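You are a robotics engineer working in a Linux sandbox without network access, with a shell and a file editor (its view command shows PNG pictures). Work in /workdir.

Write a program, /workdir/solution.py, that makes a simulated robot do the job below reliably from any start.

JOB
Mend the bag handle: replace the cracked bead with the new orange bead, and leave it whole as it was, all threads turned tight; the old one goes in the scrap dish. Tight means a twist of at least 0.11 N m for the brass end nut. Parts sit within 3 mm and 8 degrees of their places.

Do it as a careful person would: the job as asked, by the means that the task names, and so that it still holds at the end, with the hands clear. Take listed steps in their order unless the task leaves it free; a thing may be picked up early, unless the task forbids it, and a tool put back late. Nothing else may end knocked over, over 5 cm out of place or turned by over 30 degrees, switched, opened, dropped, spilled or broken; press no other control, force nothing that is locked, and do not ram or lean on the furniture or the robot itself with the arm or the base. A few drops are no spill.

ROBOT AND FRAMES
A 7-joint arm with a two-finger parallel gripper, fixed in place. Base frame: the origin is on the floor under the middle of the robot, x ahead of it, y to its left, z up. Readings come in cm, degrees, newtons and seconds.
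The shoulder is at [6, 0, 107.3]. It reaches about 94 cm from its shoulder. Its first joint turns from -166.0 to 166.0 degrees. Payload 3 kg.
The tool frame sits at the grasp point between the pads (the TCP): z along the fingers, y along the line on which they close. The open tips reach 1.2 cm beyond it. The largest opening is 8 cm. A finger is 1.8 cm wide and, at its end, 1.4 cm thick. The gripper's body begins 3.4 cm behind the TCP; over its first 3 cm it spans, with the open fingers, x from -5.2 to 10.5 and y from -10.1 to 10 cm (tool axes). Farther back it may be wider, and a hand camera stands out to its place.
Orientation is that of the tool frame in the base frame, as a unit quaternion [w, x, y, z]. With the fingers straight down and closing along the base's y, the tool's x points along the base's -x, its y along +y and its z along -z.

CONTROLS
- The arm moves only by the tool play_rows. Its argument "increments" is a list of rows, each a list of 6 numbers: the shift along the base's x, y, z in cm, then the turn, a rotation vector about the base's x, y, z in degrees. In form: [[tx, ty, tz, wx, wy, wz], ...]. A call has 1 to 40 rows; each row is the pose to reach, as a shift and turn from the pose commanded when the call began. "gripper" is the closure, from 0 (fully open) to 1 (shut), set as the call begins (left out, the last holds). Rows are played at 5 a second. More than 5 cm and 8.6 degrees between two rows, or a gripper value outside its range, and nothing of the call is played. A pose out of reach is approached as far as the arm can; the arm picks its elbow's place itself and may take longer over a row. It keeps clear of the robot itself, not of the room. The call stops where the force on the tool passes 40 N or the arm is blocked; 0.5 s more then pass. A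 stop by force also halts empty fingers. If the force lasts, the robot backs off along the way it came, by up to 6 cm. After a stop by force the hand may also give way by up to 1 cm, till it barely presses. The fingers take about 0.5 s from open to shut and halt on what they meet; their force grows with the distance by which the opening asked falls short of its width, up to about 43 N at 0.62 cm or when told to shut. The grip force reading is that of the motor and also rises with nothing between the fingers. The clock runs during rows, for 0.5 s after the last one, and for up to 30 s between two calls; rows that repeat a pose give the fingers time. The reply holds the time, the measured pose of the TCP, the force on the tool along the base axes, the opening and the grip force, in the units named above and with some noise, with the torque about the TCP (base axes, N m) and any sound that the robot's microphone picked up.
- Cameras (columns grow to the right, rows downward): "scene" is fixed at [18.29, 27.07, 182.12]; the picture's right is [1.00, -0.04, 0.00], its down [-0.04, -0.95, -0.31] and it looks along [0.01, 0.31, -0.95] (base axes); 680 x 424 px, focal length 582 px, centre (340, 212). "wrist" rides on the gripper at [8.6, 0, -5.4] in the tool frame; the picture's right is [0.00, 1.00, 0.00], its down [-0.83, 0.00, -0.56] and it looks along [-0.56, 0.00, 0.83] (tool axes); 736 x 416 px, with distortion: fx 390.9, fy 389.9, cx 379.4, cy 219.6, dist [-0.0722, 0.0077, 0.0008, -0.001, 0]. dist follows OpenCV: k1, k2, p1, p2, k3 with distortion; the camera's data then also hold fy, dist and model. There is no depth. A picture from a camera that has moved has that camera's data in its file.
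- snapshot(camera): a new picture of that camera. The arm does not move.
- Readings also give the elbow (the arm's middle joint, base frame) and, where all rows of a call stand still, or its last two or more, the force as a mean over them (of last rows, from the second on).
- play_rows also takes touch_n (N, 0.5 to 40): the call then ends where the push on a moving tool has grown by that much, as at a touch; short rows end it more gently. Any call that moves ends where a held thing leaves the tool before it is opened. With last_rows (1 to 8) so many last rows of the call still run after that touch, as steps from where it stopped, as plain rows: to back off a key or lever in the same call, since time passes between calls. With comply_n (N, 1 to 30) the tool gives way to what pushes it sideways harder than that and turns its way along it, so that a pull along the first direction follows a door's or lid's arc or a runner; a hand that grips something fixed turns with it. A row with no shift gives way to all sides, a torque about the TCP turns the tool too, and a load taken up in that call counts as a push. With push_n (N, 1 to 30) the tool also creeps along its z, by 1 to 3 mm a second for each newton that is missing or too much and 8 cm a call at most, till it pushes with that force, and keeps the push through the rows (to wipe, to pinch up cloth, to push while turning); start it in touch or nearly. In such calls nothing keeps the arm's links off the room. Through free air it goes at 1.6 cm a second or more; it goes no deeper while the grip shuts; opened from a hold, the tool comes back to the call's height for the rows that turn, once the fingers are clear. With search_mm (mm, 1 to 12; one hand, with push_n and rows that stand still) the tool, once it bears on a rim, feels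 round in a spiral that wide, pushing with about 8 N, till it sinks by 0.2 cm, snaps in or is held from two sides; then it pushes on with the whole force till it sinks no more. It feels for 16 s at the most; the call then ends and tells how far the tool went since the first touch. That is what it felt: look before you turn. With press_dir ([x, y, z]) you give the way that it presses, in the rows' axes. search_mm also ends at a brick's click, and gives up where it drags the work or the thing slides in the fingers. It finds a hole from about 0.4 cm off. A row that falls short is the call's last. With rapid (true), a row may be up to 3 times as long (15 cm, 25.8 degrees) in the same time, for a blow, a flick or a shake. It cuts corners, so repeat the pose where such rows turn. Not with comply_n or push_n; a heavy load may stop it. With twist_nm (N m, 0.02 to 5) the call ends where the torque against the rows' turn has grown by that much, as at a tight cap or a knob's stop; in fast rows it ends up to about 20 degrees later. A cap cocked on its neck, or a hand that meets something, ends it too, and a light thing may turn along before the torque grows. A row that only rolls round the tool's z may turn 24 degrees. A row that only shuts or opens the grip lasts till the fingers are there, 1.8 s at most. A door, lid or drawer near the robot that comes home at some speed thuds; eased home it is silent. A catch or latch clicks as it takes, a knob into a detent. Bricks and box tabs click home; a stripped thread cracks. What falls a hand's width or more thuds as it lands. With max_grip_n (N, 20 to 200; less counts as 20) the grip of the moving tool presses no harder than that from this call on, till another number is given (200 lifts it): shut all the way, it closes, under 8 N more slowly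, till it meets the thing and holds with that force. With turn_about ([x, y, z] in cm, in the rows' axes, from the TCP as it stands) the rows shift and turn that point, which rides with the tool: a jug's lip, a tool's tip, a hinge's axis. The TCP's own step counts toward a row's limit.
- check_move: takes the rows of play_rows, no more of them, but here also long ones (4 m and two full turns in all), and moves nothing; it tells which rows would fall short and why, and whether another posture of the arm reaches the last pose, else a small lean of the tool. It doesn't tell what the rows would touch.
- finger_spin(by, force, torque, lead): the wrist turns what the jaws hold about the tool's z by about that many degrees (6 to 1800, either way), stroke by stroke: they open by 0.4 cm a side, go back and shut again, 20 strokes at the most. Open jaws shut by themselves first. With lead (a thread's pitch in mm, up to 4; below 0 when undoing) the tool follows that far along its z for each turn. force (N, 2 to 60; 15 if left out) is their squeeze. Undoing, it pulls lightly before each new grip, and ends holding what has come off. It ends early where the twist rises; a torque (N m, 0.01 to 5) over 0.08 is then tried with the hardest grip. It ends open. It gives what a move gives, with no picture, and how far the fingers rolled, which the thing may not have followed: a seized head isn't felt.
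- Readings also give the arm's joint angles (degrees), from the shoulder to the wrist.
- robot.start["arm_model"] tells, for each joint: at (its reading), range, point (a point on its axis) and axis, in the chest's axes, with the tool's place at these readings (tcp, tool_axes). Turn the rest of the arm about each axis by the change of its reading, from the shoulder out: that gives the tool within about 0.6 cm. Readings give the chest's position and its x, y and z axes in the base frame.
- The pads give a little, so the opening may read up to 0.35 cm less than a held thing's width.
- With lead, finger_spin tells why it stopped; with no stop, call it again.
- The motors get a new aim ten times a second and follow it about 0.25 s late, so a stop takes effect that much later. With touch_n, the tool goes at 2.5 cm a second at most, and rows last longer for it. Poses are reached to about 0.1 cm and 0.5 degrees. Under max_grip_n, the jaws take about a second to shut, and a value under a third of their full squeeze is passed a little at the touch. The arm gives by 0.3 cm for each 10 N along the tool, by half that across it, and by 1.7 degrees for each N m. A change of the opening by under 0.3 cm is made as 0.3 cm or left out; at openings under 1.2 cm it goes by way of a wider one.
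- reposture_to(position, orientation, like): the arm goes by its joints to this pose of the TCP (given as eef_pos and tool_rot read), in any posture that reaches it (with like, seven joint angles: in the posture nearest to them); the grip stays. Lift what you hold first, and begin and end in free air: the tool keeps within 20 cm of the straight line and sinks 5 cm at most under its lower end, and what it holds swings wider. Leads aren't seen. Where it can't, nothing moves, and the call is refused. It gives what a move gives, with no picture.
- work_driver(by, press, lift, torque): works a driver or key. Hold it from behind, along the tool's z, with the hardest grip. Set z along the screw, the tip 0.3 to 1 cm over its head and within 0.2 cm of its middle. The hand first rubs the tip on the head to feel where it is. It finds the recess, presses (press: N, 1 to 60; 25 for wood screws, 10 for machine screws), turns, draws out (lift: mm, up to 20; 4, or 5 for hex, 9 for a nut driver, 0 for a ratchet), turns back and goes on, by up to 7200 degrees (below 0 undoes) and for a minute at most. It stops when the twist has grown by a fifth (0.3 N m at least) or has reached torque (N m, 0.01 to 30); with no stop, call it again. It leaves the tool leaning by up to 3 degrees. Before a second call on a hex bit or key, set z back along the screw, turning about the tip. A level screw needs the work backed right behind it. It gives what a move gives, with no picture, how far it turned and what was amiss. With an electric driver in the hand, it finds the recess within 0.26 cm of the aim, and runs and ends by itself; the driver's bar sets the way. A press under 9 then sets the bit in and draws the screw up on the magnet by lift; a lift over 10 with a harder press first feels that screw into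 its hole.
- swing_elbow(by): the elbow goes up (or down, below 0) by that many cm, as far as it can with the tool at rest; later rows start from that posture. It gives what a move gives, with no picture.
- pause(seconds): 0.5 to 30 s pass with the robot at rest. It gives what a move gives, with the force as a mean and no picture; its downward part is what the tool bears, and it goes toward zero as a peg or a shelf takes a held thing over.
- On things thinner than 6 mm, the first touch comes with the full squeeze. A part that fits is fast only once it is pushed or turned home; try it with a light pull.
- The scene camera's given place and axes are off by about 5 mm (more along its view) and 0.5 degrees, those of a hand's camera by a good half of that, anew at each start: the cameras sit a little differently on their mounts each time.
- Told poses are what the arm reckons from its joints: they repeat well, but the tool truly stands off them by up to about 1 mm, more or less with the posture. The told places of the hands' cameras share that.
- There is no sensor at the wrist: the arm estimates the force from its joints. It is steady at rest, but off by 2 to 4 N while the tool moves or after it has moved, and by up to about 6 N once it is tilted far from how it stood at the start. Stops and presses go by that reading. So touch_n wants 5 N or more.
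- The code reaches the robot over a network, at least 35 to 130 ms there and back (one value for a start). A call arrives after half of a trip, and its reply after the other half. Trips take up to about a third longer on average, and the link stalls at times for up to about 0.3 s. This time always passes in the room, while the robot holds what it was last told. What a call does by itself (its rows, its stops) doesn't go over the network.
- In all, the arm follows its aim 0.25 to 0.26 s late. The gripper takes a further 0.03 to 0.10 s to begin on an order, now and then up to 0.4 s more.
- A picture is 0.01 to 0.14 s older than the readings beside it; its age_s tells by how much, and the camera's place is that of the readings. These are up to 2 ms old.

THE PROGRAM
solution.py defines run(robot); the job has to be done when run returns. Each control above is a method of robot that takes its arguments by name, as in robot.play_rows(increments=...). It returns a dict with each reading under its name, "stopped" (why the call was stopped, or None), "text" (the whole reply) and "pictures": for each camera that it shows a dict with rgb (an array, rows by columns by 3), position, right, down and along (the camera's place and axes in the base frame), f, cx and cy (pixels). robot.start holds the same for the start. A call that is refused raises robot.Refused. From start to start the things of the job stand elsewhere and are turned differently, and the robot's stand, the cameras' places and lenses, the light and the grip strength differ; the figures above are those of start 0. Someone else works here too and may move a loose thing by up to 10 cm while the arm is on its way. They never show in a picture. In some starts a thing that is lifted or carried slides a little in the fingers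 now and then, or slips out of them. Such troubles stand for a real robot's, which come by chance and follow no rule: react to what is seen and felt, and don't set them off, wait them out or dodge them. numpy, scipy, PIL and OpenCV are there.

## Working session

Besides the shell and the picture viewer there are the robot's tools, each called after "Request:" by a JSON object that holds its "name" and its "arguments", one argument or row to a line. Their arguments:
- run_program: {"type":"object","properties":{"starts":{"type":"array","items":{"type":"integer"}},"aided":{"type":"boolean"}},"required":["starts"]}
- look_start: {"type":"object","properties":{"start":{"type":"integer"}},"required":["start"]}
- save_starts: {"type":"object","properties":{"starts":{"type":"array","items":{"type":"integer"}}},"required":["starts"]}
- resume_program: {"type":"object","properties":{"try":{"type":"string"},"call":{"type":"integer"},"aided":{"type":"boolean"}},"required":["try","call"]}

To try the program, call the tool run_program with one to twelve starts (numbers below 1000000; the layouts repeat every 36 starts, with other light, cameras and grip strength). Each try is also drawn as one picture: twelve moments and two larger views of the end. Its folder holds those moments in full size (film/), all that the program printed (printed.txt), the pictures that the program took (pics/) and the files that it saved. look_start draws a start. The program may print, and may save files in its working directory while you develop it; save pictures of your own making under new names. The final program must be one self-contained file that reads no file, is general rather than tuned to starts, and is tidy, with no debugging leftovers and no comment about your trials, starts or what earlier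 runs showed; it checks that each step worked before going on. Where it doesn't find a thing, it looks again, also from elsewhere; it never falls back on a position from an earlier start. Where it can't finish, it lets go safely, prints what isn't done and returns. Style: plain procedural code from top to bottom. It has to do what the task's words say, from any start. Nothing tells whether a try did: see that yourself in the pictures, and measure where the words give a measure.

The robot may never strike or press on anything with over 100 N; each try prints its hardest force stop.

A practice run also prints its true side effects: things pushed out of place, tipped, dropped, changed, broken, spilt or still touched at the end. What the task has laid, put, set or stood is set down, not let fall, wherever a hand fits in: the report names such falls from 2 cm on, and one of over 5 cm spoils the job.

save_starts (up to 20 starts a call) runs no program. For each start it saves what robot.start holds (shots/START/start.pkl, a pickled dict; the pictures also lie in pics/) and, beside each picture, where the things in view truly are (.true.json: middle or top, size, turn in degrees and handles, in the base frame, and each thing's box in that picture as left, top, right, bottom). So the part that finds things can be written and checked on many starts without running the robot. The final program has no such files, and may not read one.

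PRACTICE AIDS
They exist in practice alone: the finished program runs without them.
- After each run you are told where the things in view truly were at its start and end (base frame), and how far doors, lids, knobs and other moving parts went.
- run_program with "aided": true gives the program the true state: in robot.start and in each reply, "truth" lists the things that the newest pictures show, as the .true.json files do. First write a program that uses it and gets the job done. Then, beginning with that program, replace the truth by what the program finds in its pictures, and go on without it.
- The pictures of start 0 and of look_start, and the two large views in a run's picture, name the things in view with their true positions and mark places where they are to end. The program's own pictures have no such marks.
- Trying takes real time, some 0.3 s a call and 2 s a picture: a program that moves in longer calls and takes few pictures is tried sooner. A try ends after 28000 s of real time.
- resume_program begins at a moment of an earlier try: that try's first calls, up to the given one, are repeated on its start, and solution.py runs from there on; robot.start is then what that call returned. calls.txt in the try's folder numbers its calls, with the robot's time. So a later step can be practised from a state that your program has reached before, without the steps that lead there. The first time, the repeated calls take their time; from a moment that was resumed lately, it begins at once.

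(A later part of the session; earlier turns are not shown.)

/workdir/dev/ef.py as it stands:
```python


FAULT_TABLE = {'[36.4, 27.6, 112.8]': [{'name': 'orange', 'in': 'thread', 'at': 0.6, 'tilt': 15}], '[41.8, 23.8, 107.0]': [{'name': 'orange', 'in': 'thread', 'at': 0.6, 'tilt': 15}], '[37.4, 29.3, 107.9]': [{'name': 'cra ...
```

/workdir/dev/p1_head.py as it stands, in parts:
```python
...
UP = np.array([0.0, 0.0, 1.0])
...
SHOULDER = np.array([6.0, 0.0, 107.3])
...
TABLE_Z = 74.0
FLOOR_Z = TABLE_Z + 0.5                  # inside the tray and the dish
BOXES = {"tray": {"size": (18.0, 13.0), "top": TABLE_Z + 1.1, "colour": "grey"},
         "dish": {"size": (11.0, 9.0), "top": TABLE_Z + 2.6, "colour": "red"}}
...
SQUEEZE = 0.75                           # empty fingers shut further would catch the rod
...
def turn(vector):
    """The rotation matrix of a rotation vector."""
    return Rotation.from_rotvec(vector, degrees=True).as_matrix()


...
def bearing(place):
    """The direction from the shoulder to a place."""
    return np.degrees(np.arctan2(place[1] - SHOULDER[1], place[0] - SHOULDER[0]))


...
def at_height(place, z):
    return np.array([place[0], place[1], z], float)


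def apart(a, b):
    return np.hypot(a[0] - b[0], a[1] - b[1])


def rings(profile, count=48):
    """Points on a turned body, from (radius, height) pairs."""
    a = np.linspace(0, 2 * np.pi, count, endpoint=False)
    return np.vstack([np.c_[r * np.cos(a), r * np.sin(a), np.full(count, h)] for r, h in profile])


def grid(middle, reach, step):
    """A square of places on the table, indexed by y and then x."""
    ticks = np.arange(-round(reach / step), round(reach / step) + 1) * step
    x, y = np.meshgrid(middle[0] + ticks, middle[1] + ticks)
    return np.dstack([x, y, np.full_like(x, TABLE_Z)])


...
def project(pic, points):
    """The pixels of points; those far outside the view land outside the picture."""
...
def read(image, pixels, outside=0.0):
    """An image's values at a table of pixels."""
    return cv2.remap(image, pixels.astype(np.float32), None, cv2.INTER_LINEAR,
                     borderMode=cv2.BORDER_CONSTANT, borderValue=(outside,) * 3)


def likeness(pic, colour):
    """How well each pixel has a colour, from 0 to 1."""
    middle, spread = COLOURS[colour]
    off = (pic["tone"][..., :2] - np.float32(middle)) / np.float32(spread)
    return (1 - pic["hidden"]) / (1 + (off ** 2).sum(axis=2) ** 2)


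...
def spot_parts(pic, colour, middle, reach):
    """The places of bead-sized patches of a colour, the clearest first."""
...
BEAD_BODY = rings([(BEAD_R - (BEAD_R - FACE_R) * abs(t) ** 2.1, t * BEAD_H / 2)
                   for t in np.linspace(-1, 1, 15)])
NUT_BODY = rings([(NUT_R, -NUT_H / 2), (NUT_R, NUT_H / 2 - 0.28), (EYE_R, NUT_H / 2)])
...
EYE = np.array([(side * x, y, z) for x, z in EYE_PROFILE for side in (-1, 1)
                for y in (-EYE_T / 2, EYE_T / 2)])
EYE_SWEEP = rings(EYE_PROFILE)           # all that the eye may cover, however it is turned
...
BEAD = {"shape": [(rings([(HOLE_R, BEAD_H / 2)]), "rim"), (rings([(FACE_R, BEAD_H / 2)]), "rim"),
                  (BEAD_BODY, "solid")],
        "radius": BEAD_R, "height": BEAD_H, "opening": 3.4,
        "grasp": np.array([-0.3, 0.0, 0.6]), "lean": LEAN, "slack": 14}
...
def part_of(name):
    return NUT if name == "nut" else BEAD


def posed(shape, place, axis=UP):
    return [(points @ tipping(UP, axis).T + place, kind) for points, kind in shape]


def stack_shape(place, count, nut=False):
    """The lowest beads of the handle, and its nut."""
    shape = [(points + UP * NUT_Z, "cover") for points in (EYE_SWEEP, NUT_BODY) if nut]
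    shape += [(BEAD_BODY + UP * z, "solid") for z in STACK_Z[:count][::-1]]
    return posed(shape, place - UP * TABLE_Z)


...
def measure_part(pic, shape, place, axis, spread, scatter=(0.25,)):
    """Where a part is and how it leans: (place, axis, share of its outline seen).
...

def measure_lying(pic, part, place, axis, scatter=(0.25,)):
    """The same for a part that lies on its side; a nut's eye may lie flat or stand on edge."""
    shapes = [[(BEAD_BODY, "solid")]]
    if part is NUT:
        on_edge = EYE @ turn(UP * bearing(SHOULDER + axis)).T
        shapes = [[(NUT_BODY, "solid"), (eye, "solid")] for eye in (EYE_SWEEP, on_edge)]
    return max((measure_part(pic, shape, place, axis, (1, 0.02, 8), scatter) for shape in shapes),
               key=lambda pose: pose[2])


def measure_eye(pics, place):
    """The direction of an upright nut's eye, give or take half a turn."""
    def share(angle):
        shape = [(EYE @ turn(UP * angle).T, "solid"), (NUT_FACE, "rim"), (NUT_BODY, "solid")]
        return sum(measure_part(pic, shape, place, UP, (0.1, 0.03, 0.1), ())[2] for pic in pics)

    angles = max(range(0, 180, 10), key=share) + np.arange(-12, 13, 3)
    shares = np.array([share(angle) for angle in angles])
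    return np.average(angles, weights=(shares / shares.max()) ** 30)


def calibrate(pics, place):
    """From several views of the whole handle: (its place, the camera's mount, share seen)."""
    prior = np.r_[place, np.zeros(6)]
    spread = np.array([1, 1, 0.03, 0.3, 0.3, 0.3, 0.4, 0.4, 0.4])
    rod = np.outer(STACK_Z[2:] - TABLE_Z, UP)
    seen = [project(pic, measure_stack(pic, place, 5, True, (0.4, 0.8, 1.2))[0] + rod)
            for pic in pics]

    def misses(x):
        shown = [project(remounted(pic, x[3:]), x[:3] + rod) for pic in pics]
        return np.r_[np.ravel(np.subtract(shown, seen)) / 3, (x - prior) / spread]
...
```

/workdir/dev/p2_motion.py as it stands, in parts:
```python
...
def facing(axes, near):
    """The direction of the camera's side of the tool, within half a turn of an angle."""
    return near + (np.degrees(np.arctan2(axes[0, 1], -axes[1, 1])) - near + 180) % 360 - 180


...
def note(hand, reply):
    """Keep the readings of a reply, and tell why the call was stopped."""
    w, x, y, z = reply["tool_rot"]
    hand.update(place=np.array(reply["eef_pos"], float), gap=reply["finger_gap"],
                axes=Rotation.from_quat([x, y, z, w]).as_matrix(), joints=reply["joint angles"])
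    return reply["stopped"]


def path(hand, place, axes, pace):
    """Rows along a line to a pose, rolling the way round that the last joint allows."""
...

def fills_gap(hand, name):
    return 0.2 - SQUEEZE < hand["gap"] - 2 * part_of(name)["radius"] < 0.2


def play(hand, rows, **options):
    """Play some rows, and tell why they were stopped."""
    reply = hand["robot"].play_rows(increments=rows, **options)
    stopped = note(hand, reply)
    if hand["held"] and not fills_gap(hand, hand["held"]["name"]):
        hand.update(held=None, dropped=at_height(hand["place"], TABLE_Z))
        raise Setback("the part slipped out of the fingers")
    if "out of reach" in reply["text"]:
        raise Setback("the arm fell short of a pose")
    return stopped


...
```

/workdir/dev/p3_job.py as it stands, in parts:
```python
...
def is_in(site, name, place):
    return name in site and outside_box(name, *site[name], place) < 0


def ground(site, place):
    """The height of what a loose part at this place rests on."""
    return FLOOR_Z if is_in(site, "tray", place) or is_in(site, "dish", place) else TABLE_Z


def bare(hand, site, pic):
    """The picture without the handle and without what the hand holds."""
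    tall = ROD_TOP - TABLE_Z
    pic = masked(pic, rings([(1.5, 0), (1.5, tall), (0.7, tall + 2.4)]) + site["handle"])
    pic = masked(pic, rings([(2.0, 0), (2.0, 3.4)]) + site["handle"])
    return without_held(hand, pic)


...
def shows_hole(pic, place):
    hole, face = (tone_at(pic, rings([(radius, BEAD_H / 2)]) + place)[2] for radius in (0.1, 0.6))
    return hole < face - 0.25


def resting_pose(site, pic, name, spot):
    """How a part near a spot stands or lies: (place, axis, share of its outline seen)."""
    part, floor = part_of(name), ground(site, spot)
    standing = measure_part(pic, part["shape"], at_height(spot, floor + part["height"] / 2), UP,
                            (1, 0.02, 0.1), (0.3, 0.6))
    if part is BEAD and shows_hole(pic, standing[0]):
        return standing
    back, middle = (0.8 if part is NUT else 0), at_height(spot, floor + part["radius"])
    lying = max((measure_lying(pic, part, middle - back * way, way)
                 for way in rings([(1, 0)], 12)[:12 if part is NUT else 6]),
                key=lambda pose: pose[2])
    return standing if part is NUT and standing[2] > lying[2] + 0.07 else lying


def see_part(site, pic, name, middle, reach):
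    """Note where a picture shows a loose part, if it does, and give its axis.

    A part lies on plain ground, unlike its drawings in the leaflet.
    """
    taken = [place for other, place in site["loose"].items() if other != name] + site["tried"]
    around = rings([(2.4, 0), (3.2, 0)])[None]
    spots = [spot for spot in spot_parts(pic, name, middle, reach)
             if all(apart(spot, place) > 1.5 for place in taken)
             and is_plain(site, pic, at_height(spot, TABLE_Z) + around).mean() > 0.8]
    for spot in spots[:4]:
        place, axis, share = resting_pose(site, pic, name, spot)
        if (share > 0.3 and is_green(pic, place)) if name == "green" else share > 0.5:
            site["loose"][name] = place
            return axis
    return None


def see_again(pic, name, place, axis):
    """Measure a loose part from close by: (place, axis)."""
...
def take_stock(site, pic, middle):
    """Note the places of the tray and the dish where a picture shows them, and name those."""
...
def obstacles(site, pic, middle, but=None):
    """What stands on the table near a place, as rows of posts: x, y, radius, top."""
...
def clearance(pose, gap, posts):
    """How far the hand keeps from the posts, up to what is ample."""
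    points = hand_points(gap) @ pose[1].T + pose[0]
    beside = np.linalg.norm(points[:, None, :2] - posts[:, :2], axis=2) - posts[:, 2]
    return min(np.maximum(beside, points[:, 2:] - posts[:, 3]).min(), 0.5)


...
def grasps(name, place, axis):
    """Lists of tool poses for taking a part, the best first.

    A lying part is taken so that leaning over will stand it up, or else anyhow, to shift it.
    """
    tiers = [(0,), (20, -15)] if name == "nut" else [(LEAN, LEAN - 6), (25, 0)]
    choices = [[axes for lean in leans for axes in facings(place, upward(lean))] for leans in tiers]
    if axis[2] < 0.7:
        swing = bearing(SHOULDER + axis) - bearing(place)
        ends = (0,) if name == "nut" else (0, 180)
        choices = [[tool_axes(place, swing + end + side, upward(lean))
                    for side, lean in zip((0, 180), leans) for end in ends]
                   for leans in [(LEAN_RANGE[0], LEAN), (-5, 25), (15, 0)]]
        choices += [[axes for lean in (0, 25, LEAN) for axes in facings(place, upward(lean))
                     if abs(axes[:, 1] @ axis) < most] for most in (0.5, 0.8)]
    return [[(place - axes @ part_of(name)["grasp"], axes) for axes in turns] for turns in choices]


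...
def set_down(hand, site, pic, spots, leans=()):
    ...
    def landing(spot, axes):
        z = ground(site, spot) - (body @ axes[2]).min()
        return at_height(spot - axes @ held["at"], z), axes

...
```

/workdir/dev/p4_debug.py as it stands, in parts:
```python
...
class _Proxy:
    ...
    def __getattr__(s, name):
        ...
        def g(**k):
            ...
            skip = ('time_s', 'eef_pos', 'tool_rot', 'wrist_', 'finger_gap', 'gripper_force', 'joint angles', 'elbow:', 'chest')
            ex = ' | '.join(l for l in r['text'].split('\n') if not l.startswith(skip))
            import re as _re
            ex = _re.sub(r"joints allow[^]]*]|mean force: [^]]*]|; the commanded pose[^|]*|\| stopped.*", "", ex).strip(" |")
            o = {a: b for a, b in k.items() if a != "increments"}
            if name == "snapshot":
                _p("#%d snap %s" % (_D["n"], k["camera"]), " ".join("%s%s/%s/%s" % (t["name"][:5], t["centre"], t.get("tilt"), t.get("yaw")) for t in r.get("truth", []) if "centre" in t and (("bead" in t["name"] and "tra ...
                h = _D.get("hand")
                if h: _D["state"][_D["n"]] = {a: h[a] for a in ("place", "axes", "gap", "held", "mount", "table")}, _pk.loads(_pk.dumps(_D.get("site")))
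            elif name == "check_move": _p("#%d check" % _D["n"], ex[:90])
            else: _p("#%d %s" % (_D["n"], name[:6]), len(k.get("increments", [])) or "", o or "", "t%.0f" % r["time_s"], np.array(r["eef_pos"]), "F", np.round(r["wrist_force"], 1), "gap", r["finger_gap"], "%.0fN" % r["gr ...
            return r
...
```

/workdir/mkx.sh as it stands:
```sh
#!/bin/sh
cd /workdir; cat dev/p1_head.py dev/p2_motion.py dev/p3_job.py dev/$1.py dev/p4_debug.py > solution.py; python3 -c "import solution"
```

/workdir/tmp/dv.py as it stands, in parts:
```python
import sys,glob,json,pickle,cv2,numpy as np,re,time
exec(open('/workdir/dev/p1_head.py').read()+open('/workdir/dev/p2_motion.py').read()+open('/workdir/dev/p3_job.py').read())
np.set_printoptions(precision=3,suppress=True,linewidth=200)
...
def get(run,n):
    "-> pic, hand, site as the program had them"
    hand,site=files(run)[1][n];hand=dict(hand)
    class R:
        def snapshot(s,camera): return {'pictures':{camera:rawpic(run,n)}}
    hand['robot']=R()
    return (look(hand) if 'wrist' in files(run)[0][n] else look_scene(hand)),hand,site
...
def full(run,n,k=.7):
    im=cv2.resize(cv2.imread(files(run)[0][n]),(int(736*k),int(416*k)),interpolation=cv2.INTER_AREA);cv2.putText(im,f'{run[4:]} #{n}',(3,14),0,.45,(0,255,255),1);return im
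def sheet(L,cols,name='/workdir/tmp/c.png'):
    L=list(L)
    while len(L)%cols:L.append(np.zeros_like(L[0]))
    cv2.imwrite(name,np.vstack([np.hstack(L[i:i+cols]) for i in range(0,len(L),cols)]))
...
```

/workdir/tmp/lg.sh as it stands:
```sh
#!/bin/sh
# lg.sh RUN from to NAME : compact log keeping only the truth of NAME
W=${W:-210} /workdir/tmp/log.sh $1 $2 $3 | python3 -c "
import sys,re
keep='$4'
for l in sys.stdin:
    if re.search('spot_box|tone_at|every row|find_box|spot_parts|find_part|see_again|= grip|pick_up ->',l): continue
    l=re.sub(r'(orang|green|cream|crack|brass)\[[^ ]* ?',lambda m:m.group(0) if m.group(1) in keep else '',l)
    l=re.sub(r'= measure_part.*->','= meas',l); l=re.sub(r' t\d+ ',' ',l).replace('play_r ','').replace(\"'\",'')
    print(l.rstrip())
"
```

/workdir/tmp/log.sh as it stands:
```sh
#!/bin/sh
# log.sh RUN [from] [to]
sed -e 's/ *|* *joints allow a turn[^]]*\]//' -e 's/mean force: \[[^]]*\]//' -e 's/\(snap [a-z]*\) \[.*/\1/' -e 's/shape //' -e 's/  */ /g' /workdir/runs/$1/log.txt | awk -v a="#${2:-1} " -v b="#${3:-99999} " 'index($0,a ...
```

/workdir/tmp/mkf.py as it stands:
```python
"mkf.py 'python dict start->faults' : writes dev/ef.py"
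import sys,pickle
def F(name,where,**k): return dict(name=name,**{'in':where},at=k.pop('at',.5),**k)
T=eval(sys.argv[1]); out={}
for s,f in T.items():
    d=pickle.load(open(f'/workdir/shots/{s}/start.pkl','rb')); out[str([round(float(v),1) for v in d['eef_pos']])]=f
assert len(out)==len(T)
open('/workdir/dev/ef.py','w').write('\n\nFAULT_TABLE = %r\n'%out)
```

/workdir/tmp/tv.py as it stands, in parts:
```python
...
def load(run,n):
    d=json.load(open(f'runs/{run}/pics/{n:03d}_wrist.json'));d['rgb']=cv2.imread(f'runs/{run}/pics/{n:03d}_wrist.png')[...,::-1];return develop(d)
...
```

```bash
cd /workdir && tmp/lg.sh 038_start70 76 88 green | cut -c1-200; echo; tmp/lg.sh 038_start57 86 92 crack | cut -c1-200;  grep -E "#(8[0-9]|10[0-9]) snap" runs/038_start70/log.txt runs/038_start57/log.txt | cut -c1-60
```

```text
 #76 snap wrist green[36.7,61.1,75.2]/90/152.0
 = meas [[45.57 59.79 89.1 ], [-0.01 -0. 1. ], 0.26]
 = measure_stack [45.42 59.94 73.99] 4 False -> [[45.37 59.83 73.99], 0.36]
 > pick_up green
 #77 2 {gripper: 0.575} [42.02 59.52 92.68] F [-0.7 0.1 0.1] gap 3.42 0N q [ 62 29 2 106 -70 40 -68]
 #78 5 [31.76 56.75 94.57] F [-0.7 -0.4 -1.3] gap 3.42 0N q [ 67 18 6 120 -71 43 -63]
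 #79 snap wrist green[36.7,61.1,75.2]/90/152.0
 = resting_pose green [36.6 61.15 75.5 ] -> [[36.71 61.02 75.28], [-0.85 0.52 -0.1 ], 0.70]
 #80 3 [28.75 59.18 94.6 ] F [-1. -0.6 -1.4] gap 3.42 0N q [ 70 19 5 118 -71 43 -64]
 #81 snap wrist green[36.7,61.1,75.2]/90/152.0
 = resting_pose green [36.71 61.02 75.5 ] -> [[36.64 61. 75.28], [-0.86 0.52 -0.02], 0.62]
 = roomiest -> [[36.81 60.75 75.88], R(-57,0.0)]
 clearance -0.18
 #83 16 [36.8 60.76 92.62] F [-1. -1.3 0.6] gap 3.42 0N q [ 53 32 12 95 -8 54 -55]
 #84 14 {touch_n: 12} [36.83 60.72 80.37] F [-0.1 -1.5 0.8] gap 3.42 0N q [ 55 44 10 95 -10 42 -54]
 #85 snap wrist green[36.7,61.1,75.2]/90/152.0
 #86 3 [36.78 60.95 78.68] F [-0.1 -1.4 0.6] gap 3.42 0N q [ 55 46 9 94 -10 41 -54]
 #87 6 {touch_n: 9} [36.8 60.97 77.81] F [ 0.7 -1.7 1.7] gap 3.42 0N q [ 55 47 9 93 -11 40 -54] STOP stopped in row 4: the force on the tool changed by as much as was asked
 SETBACK pick_up the fingers met something beside the green part
 SETBACK remove_bead the fingers met something beside the green part
#88 9 [36.8 60.86 92.56] F [-0.9 0.1 0.6] gap 3.42 0N q [ 52 33 13 95 -8 54 -56]

 #86 4 [35.24 65.13 92.53] F [ 1.8 -2.7 -4. ] gap 3.94 0N q [ 67 32 4 102 -71 40 -71]
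 #87 7 [35.24 65.04 84.88] F [ 4.1 -0.1 -1.7] gap 3.94 0N q [ 68 40 2 99 -77 37 -63]
 #88 4 [35.3 65.12 83.36] F [ 3.2 -0.1 -1.5] gap 3.94 0N q [ 68 42 2 98 -78 37 -61]
 #89 3 {gripper: 0.7737499999999999, max_grip_n: 25} [35.36 65.03 83.34] F [ 2.8 -2.9 -1.6] gap 2.35 23N q [ 68 42 2 98 -78 37 -61]
 held [-0.36 -0.07 0.55] axis lean 45.0 side 0.1
 #90 20 {touch_n: 11} [35.31 65.04 87.81] F [ 3.7 -4.8 -1.9] gap 2.28 20N q [ 67 37 3 101 -75 38 -66] STOP stopped in row 11: the force on the tool changed by as much as was asked
 #91 2 {gripper: 0.5} [35.29 65.09 87.72] F [ 3.2 -1. -2. ] gap 3.98 0N q [ 67 37 3 100 -75 38 -66]
 SETBACK pull_off the part sticks on the rod
 SETBACK scrap_bead the part sticks on the rod
#92 4 [35.34 65.03 92.64] F [ 2.5 -0.4 -3.9] gap 3.98 0N q [ 66 32 5 102 -71 40 -71]
runs/038_start70/log.txt:      #81 snap wrist orang[13.0,53.
runs/038_start70/log.txt:    #85 snap wrist orang[13.0,53.5,
runs/038_start70/log.txt:      #100 snap wrist orang[13.0,53
runs/038_start70/log.txt:      #103 snap wrist orang[13.0,53
runs/038_start70/log.txt:    #108 snap wrist orang[13.0,53.5
runs/038_start57/log.txt:    #84 snap wrist orang[3.0,58.5,7
runs/038_start57/log.txt:    #103 snap wrist orang[3.0,58.5,
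runs/038_start57/log.txt:      #106 snap wrist orang[3.0,58.
runs/038_start57/log.txt:      #108 snap wrist orang[3.0,58.
```

```bash
cd /workdir && sed -n '/#81 snap/,/#83/p' runs/038_start70/log.txt | cut -c1-200;  python3 - <<'E'
exec(open('/workdir/tmp/dv.py').read().split("if __name__")[0])
sheet([full('038_start70',81,1),full('038_start70',85,1),full('038_start57',108,1),full('038_start57',84,1)],2)
E
```

```text
      #81 snap wrist orang[13.0,53.5,75.6]/0/0.0 green[36.7,61.1,75.2]/90/152.0 cream[17.4,54.9,75.6]/0/36.0 brass[22.3,54.7,76.1]/0/156.0 crack[45.5,60.0,82.7]/0/0.0
      = spot_box tray [36.71 61.02 74.  ] 30 -> [[30.91 85.82 74.  ], 80, 0.41]
      = spot_box dish [36.71 61.02 74.  ] 30 -> [[35.31 55.02 74.  ], 164, 0.72]
      = spot_parts green [36.71 61.02 74.  ] 2 -> [[36.71 61.02 75.5 ]]
      = tone_at arr(48, 3) -> [-0.54 -0.17 -0.07]
      = tone_at arr(48, 3) -> [-0.72 -0.05 -0.28]
      = resting_pose green [36.71 61.02 75.5 ] -> [[36.64 61.   75.28], [-0.86  0.52 -0.02], 0.62]
      = tone_at arr(48, 3) -> [-0.67 -0.09 -0.25]
    = find_part  -> [[-0.86  0.52 -0.02], {}]
    #82 check every row is in reach
    = roomiest  -> [[36.81 60.75 75.88], R(-57,0.0)]
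      clearance -0.18
    #83 play_r 16  t307 [36.8  60.76 92.62] F [-1.  -1.3  0.6] gap 3.42 0N q [ 53  32  12  95  -8  54 -55]  
```

View /workdir/tmp/c.png

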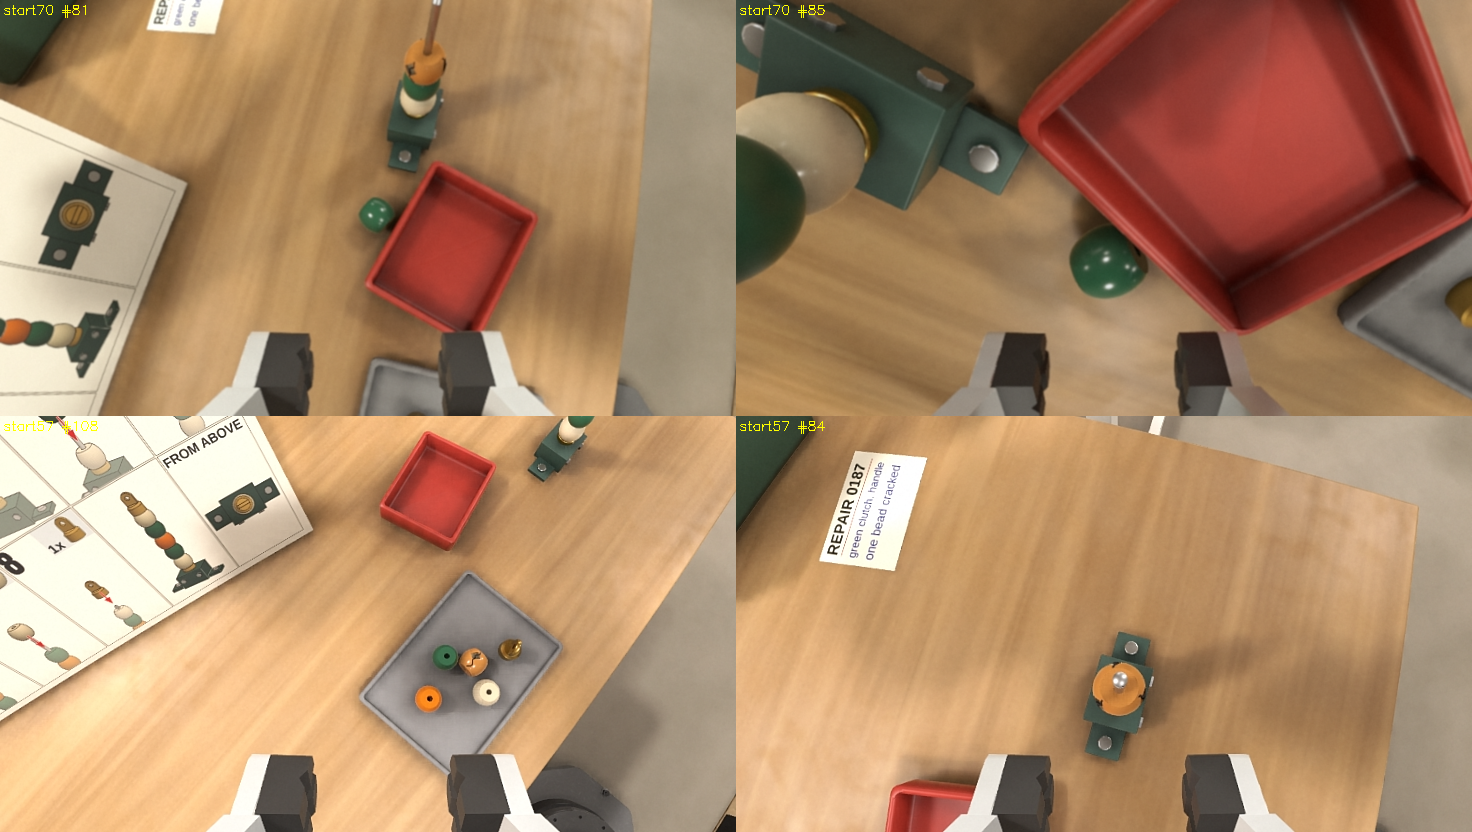

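```bash
cd /workdir && echo "grip force while gap looks filled:"; grep -h -o -E "gap (1\.[89]|2\.[0-5])[0-9]* [0-9]+N" runs/03[0-8]*/log.txt | awk '{g=$2; f=$3+0; k=(g<2.1?"<2.1":">2.1"); printf "%s %d\n",k,int(f/3)*3}' | sort -k1,1 -k2,2n | uniq -c; grep -h -E "gap (1\.[89]|2\.[0-5])[0-9]* ([1-9]|1[0-4])N" runs/03[0-8]*/log.txt | cut -c1-170 | awk 'NR%12==1' | head -14
```

```text
grip force while gap looks filled:
     55 <2.1 0
     24 <2.1 15
    142 <2.1 18
    200 <2.1 21
    227 <2.1 24
     17 <2.1 27
     24 <2.1 30
     13 <2.1 33
      2 <2.1 42
     51 >2.1 15
    234 >2.1 18
    736 >2.1 21
    460 >2.1 24
     23 >2.1 27
```

```bash
cd /workdir && python3 - <<'E'
s=open('dev/p2_motion.py').read()
old=s[s.index('    hand.update(place=np.array(reply["eef_pos"]'):s.index('    return reply["stopped"]\n\n\ndef path')]
new='''    hand.update(place=np.array(reply["eef_pos"], float), joints=reply["joint angles"],
                axes=Rotation.from_quat([x, y, z, w]).as_matrix(),
                gap=reply["finger_gap"], grip_force=reply["gripper_force"])
'''
s=s.replace(old,new)
old=s[s.index('def fills_gap'):s.index('def play(')]
new='''def is_gripped(hand, name):
    """Whether the fingers press on something about as wide as a part."""
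    excess = hand["gap"] - 2 * part_of(name)["radius"]
    return hand["grip_force"] > 8 and 0.1 - SQUEEZE < excess < 0.2


'''
s=s.replace(old,new).replace('fills_gap(','is_gripped(')
open('dev/p2_motion.py','w').write(s)

s=open('dev/p1_head.py').read()
old=s[s.index('def measure_lying'):s.index('def measure_eye')]
new='''def measure_lying(pic, part, place, axis, scatter=(0.25,)):
    """The same for a part that lies on its side."""
    return max((measure_part(pic, shape, place, axis, (1, 0.02, 8), scatter)
                for shape in lying_shapes(part, axis)), key=lambda pose: pose[2])


def match_silhouette(pic, ground, spot, trials):
    """Which of some (shape, axis) best covers what stands out from the ground's colour
    near a spot: (place, axis, score). Unlike edges, this is not misled by glints and shadows."""
    step, half = 0.1, 30
    places = grid(spot, 4.4, step) + UP * (spot[2] - TABLE_Z)
    pixels = project(pic, places)
    light = read(pic["tone"], pixels)[..., 2]
    plain = read(likeness(pic, ground) + pic["hidden"], pixels, 1.0)
    plain[light > np.median(light) + 0.4] = 0
    best = (spot, UP, -np.inf)
    for shape, axis in trials:
        body = np.zeros((2 * half + 1,) * 2, np.float32)
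        for points, _ in posed(shape, spot - pic["place"], axis):
            flat = points * (spot[2] - pic["place"][2]) / points[:, 2:] + pic["place"] - spot
            corners = np.round(flat[:, :2] / step + half).astype(np.int32)
            cv2.fillConvexPoly(body, cv2.convexHull(corners), 1)
        ring = cv2.dilate(body, np.ones((11, 11))) - body
        score = cv2.matchTemplate(plain, ring / ring.sum() - body / body.sum(), cv2.TM_CCORR)
        row, column = np.unravel_index(score.argmax(), score.shape)
        if score[row, column] > best[2]:
            best = (places[row + half, column + half], axis, score[row, column])
    return best


'''
s=s.replace(old,new)
old='def stack_shape('
new='''def lying_shapes(part, axis):
    """The shapes of a part on its side: a nut's eye may lie flat or stand on edge."""
    if part is BEAD:
        return [[(BEAD_BODY, "solid")]]
    on_edge = EYE @ turn(UP * bearing(SHOULDER + axis)).T
    return [[(NUT_BODY, "solid"), (eye, "solid")] for eye in (EYE_SWEEP, on_edge)]


def stack_shape('''
s=s.replace(old,new,1)
open('dev/p1_head.py','w').write(s)

s=open('dev/p3_job.py').read()
old=s[s.index('def ground(site'):s.index('def bare(')]
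new='''def ground(site, place):
    """The height and the colour of what a loose part at this place rests on."""
    for name, box in BOXES.items():
        if is_in(site, name, place):
            return FLOOR_Z, box["colour"]
    return TABLE_Z, "wood"


'''
s=s.replace(old,new)
s=s.replace('z = ground(site, spot) - (body','z = ground(site, spot)[0] - (body')
old=s[s.index('def resting_pose'):s.index('def see_part')]
new='''def resting_pose(site, pic, name, spot):
    """How a part near a spot stands or lies: (place, axis, how well that fits)."""
    part, (floor, colour) = part_of(name), ground(site, spot)
    standing = measure_part(pic, part["shape"], at_height(spot, floor + part["height"] / 2), UP,
                            (1, 0.02, 0.1), (0.3, 0.6))
    spot, ways = at_height(spot, floor + part["radius"]), rings([(1, 0)], 24)
    if part is BEAD:
        if shows_hole(pic, standing[0]):
            return standing
        return max((measure_lying(pic, part, spot, way) for way in ways[:12:2]),
                   key=lambda pose: pose[2])
    upright = match_silhouette(pic, colour, standing[0], [(part["shape"], UP)])[2]
    place, axis, flat = match_silhouette(
        pic, colour, spot, [(shape, way) for way in ways for shape in lying_shapes(part, way)])
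    lying = measure_lying(pic, part, place, axis, ())
    if standing[2] + upright > lying[2] + flat + 0.1:
        return standing
    return *lying[:2], (lying[2] + flat) / 2


'''
s=s.replace(old,new)
s=s.replace('''if abs(axes[:, 1] @ axis) < most] for most in (0.5, 0.8)]''','''if least <= abs(axes[:, 1] @ axis) < least + 0.6] for least in (0, 0.6)]''')
open('dev/p3_job.py','w').write(s)
E
grep -n "ground(" dev/p3_job.py; sed -i 's/("place", "axes", "gap", "held", "mount", "table")/("place", "axes", "gap", "held", "mount", "table")/' dev/p4_debug.py
cat > tmp/nut6.py <<'E'
exec(open('/workdir/tmp/dv.py').read().split("if __name__")[0])
from multiprocessing import Pool
cv2.setNumThreads(1)
R=pickle.load(open('/workdir/tmp/nut5.pkl','rb'))
_ms=match_silhouette; LOG=[]
def match_silhouette(*a):
    r=_ms(*a); LOG.append(r[2]); return r
def job(r):
    x=r[0]
    run,n,c,tilt,yaw,dist,ang=x
    pic,hand,site=get(run,n); pic=bare(hand,site,pic); take_stock(site,pic,c)
    spot=spot_parts(pic,'nut',c,2.0)[0]; t=time.time()
    p=resting_pose(site,pic,'nut',spot); t=time.time()-t
    again=None
    if dist<20 and tilt>30:
        try: again=see_again(pic,'nut',r[4][0]+(.15,-.15,0),r[4][1])
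        except Setback: again='FAIL'
    return x,p,r[2][2]+LOG[-2]-r[5][2]-LOG[-1],again,t
if __name__=='__main__':
    with Pool(2) as p: O=p.map(job,R,1)
    for x,(p,a,s),m,again,t in O:
        e=apart(p+.95*a,x[2])
        if (a[2]>.7)!=(x[3]<30) or (e>.35 and x[3]>30) or s<.58 or abs(m-.1)<.12: print(x[0],x[1],x[3],'d%.0f a%.0f'%x[5:7],'az %.2f share %.2f e%.1f margin %.2f'%(a[2],s,e,m))
    print(len(O),'t %.1f'%np.mean([o[4] for o in O]))
    print([ (o[3] if isinstance(o[3],str) else round(apart(o[3][0]+.95*o[3][1],o[0][2]),1)) for o in O if o[3] is not None])
E
time python3 tmp/nut6.py
cat > tmp/t1.py <<'E'
exec(open('/workdir/tmp/dv.py').read().split("if __name__")[0])
for run,name,n in (('038_start70','green',81),('038_start57','cracked',108),('037_start48','orange',122)):
    pic,hand,site=get(run,n)
    pic=bare(hand,site,pic); take_stock(site,pic,site['loose'][name])
    sp=spot_parts(pic,name,site['loose'][name],2)[0]
    place,axis,sh=resting_pose(site,pic,name,sp); print(run,place,axis,sh)
    posts=obstacles(site,pic,place,but=name)
    R=sorted([(round(clearance(pose,3.4,posts),2),i,round(facing(pose[1],0)-bearing(place)),round(np.degrees(np.arccos(-pose[1][2,2]))),round(abs(pose[1][:,1]@axis),2)) for i,tier in enumerate(grasps(name,place,axis)) for pose in tier],reverse=True)
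    print([tuple(float(v) for v in r) for r in R[:7]])
E
python3 tmp/t1.py
```

```text
44:def ground(site, place):
85:    part, (floor, colour) = part_of(name), ground(site, spot)
308:        z = ground(site, spot)[0] - (body @ axes[2]).min()
026_start17 82 106 d33 a27 az 0.01 share 0.52 e1.8 margin -0.12
028_start15 41 106 d27 a27 az -0.00 share 0.46 e0.7 margin -0.01
028_start20 190 81 d15 a10 az -0.10 share 0.60 e0.2 margin 0.01
035_start41 42 90 d25 a17 az -0.00 share 0.59 e0.5 margin 0.02
036_start41 50 90 d49 a35 az -0.01 share 0.52 e1.8 margin -0.10
036_start77 46 106 d37 a37 az -0.03 share 0.42 e0.6 margin -0.02
036_start77 50 106 d45 a27 az 0.01 share 0.54 e0.3 margin -0.11
037_start44 197 90 d51 a39 az -0.13 share 0.53 e0.4 margin -0.24
038_start67 110 90 d25 a18 az 1.00 share 0.57 e1.0 margin 0.35
031_start30 104 0 d34 a32 az 1.00 share 0.62 e0.7 margin 0.13
113 t 0.2
[np.float64(0.1), np.float64(0.2), np.float64(0.1), np.float64(0.1), np.float64(0.1), np.float64(0.1), np.float64(0.1), np.float64(0.1), np.float64(0.1), np.float64(0.1), np.float64(0.2), np.float64(0.2), np.float64(0.1), np.float64(0.2)]
038_start70 [36.64  61.002 75.28 ] [-0.857  0.516 -0.017] 0.6172621781761581
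[(-0.09, 4.0, -5.0, 25.0, 1.0), (-0.1, 4.0, -5.0, 45.0, 1.0), (-0.16, 4.0, -35.0, 25.0, 0.86), (-0.18, 4.0, -210.0, 0.0, 0.9), (-0.18, 3.0, -120.0, 0.0, 0.43), (-0.19, 2.0, 86.0, 0.0, 0.0), (-0.19, 0.0, 86.0, 25.0, 0.0)]
real	0m27.827s
user	0m54.130s
sys	0m0.632s
Traceback (most recent call last):
  File "/workdir/tmp/t1.py", line 4, in <module>
    pic=bare(hand,site,pic); take_stock(site,pic,site['loose'][name])
                                                 ~~~~~~~~~~~~~^^^^^^
KeyError: 'cracked'
```

```bash
cd /workdir && sed -i 's/lying\[2\] + flat + 0.1:/lying[2] + flat + 0.08:/' dev/p3_job.py && sed -i "s/take_stock(site,pic,site\['loose'\]\[name\])/c=np.array([t['centre'] for t in files(run)[1][-n] if name in t['name'] and t['centre'][2]<77][0]); take_stock(site,pic,c)/; s/spot_parts(pic,name,site\['loose'\]\[name\],2)/spot_parts(pic,name,c,2)/" tmp/t1.py && python3 tmp/t1.py
python3 tmp/mkf.py "{70:[F('green','park find_box',at=.2,tilt=0)],106:[F('green','park find_box',at=.2,tilt=0)],57:[F('cracked','scrap find_box',at=.2,tilt=-10)],67:[F('nut','park find_box',at=.3,tilt=0)],103:[F('nut','pick_up',at=.8)],42:[F('cream','park set_down',at=.7)],46:[F('green','pick_up',at=.9)],54:[F('orange','pick_up',at=.9)]}" && ./mkx.sh ef
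```

```text
038_start70 [36.641 61.001 75.28 ] [-0.856  0.516 -0.017] 0.6172483724516791
[(0.02, 4.0, -5.0, 25.0, 1.0), (-0.01, 4.0, -5.0, 45.0, 1.0), (-0.09, 4.0, -210.0, 0.0, 0.9), (-0.1, 3.0, -80.0, 45.0, 0.25), (-0.13, 3.0, -240.0, 0.0, 0.57), (-0.14, 1.0, 86.0, 5.0, 0.0), (-0.15, 2.0, 86.0, 0.0, 0.0)]
038_start57 [ 8.722 57.549 75.78 ] [ 0.999 -0.033 -0.011] 0.9253161138501661
[(-0.39, 4.0, -5.0, 25.0, 0.99), (-0.46, 4.0, -210.0, 0.0, 0.86), (-0.5, 4.0, -20.0, 45.0, 0.93), (-0.5, 4.0, -180.0, 0.0, 1.0), (-0.65, 1.0, -89.0, 25.0, 0.0), (-0.66, 4.0, -35.0, 45.0, 0.81), (-0.71, 2.0, -89.0, 15.0, 0.0)]
037_start48 [33.533 64.552 75.281] [-0.271  0.963  0.015] 0.9264625616975732
[(0.27, 4.0, -5.0, 45.0, 0.69), (0.24, 4.0, -20.0, 45.0, 0.86), (0.08, 4.0, -5.0, 25.0, 0.69), (0.04, 4.0, -20.0, 25.0, 0.86), (-0.12, 3.0, -140.0, 45.0, 0.02), (-0.15, 0.0, -141.0, 45.0, 0.0), (-0.16, 3.0, -110.0, 25.0, 0.52)]
```

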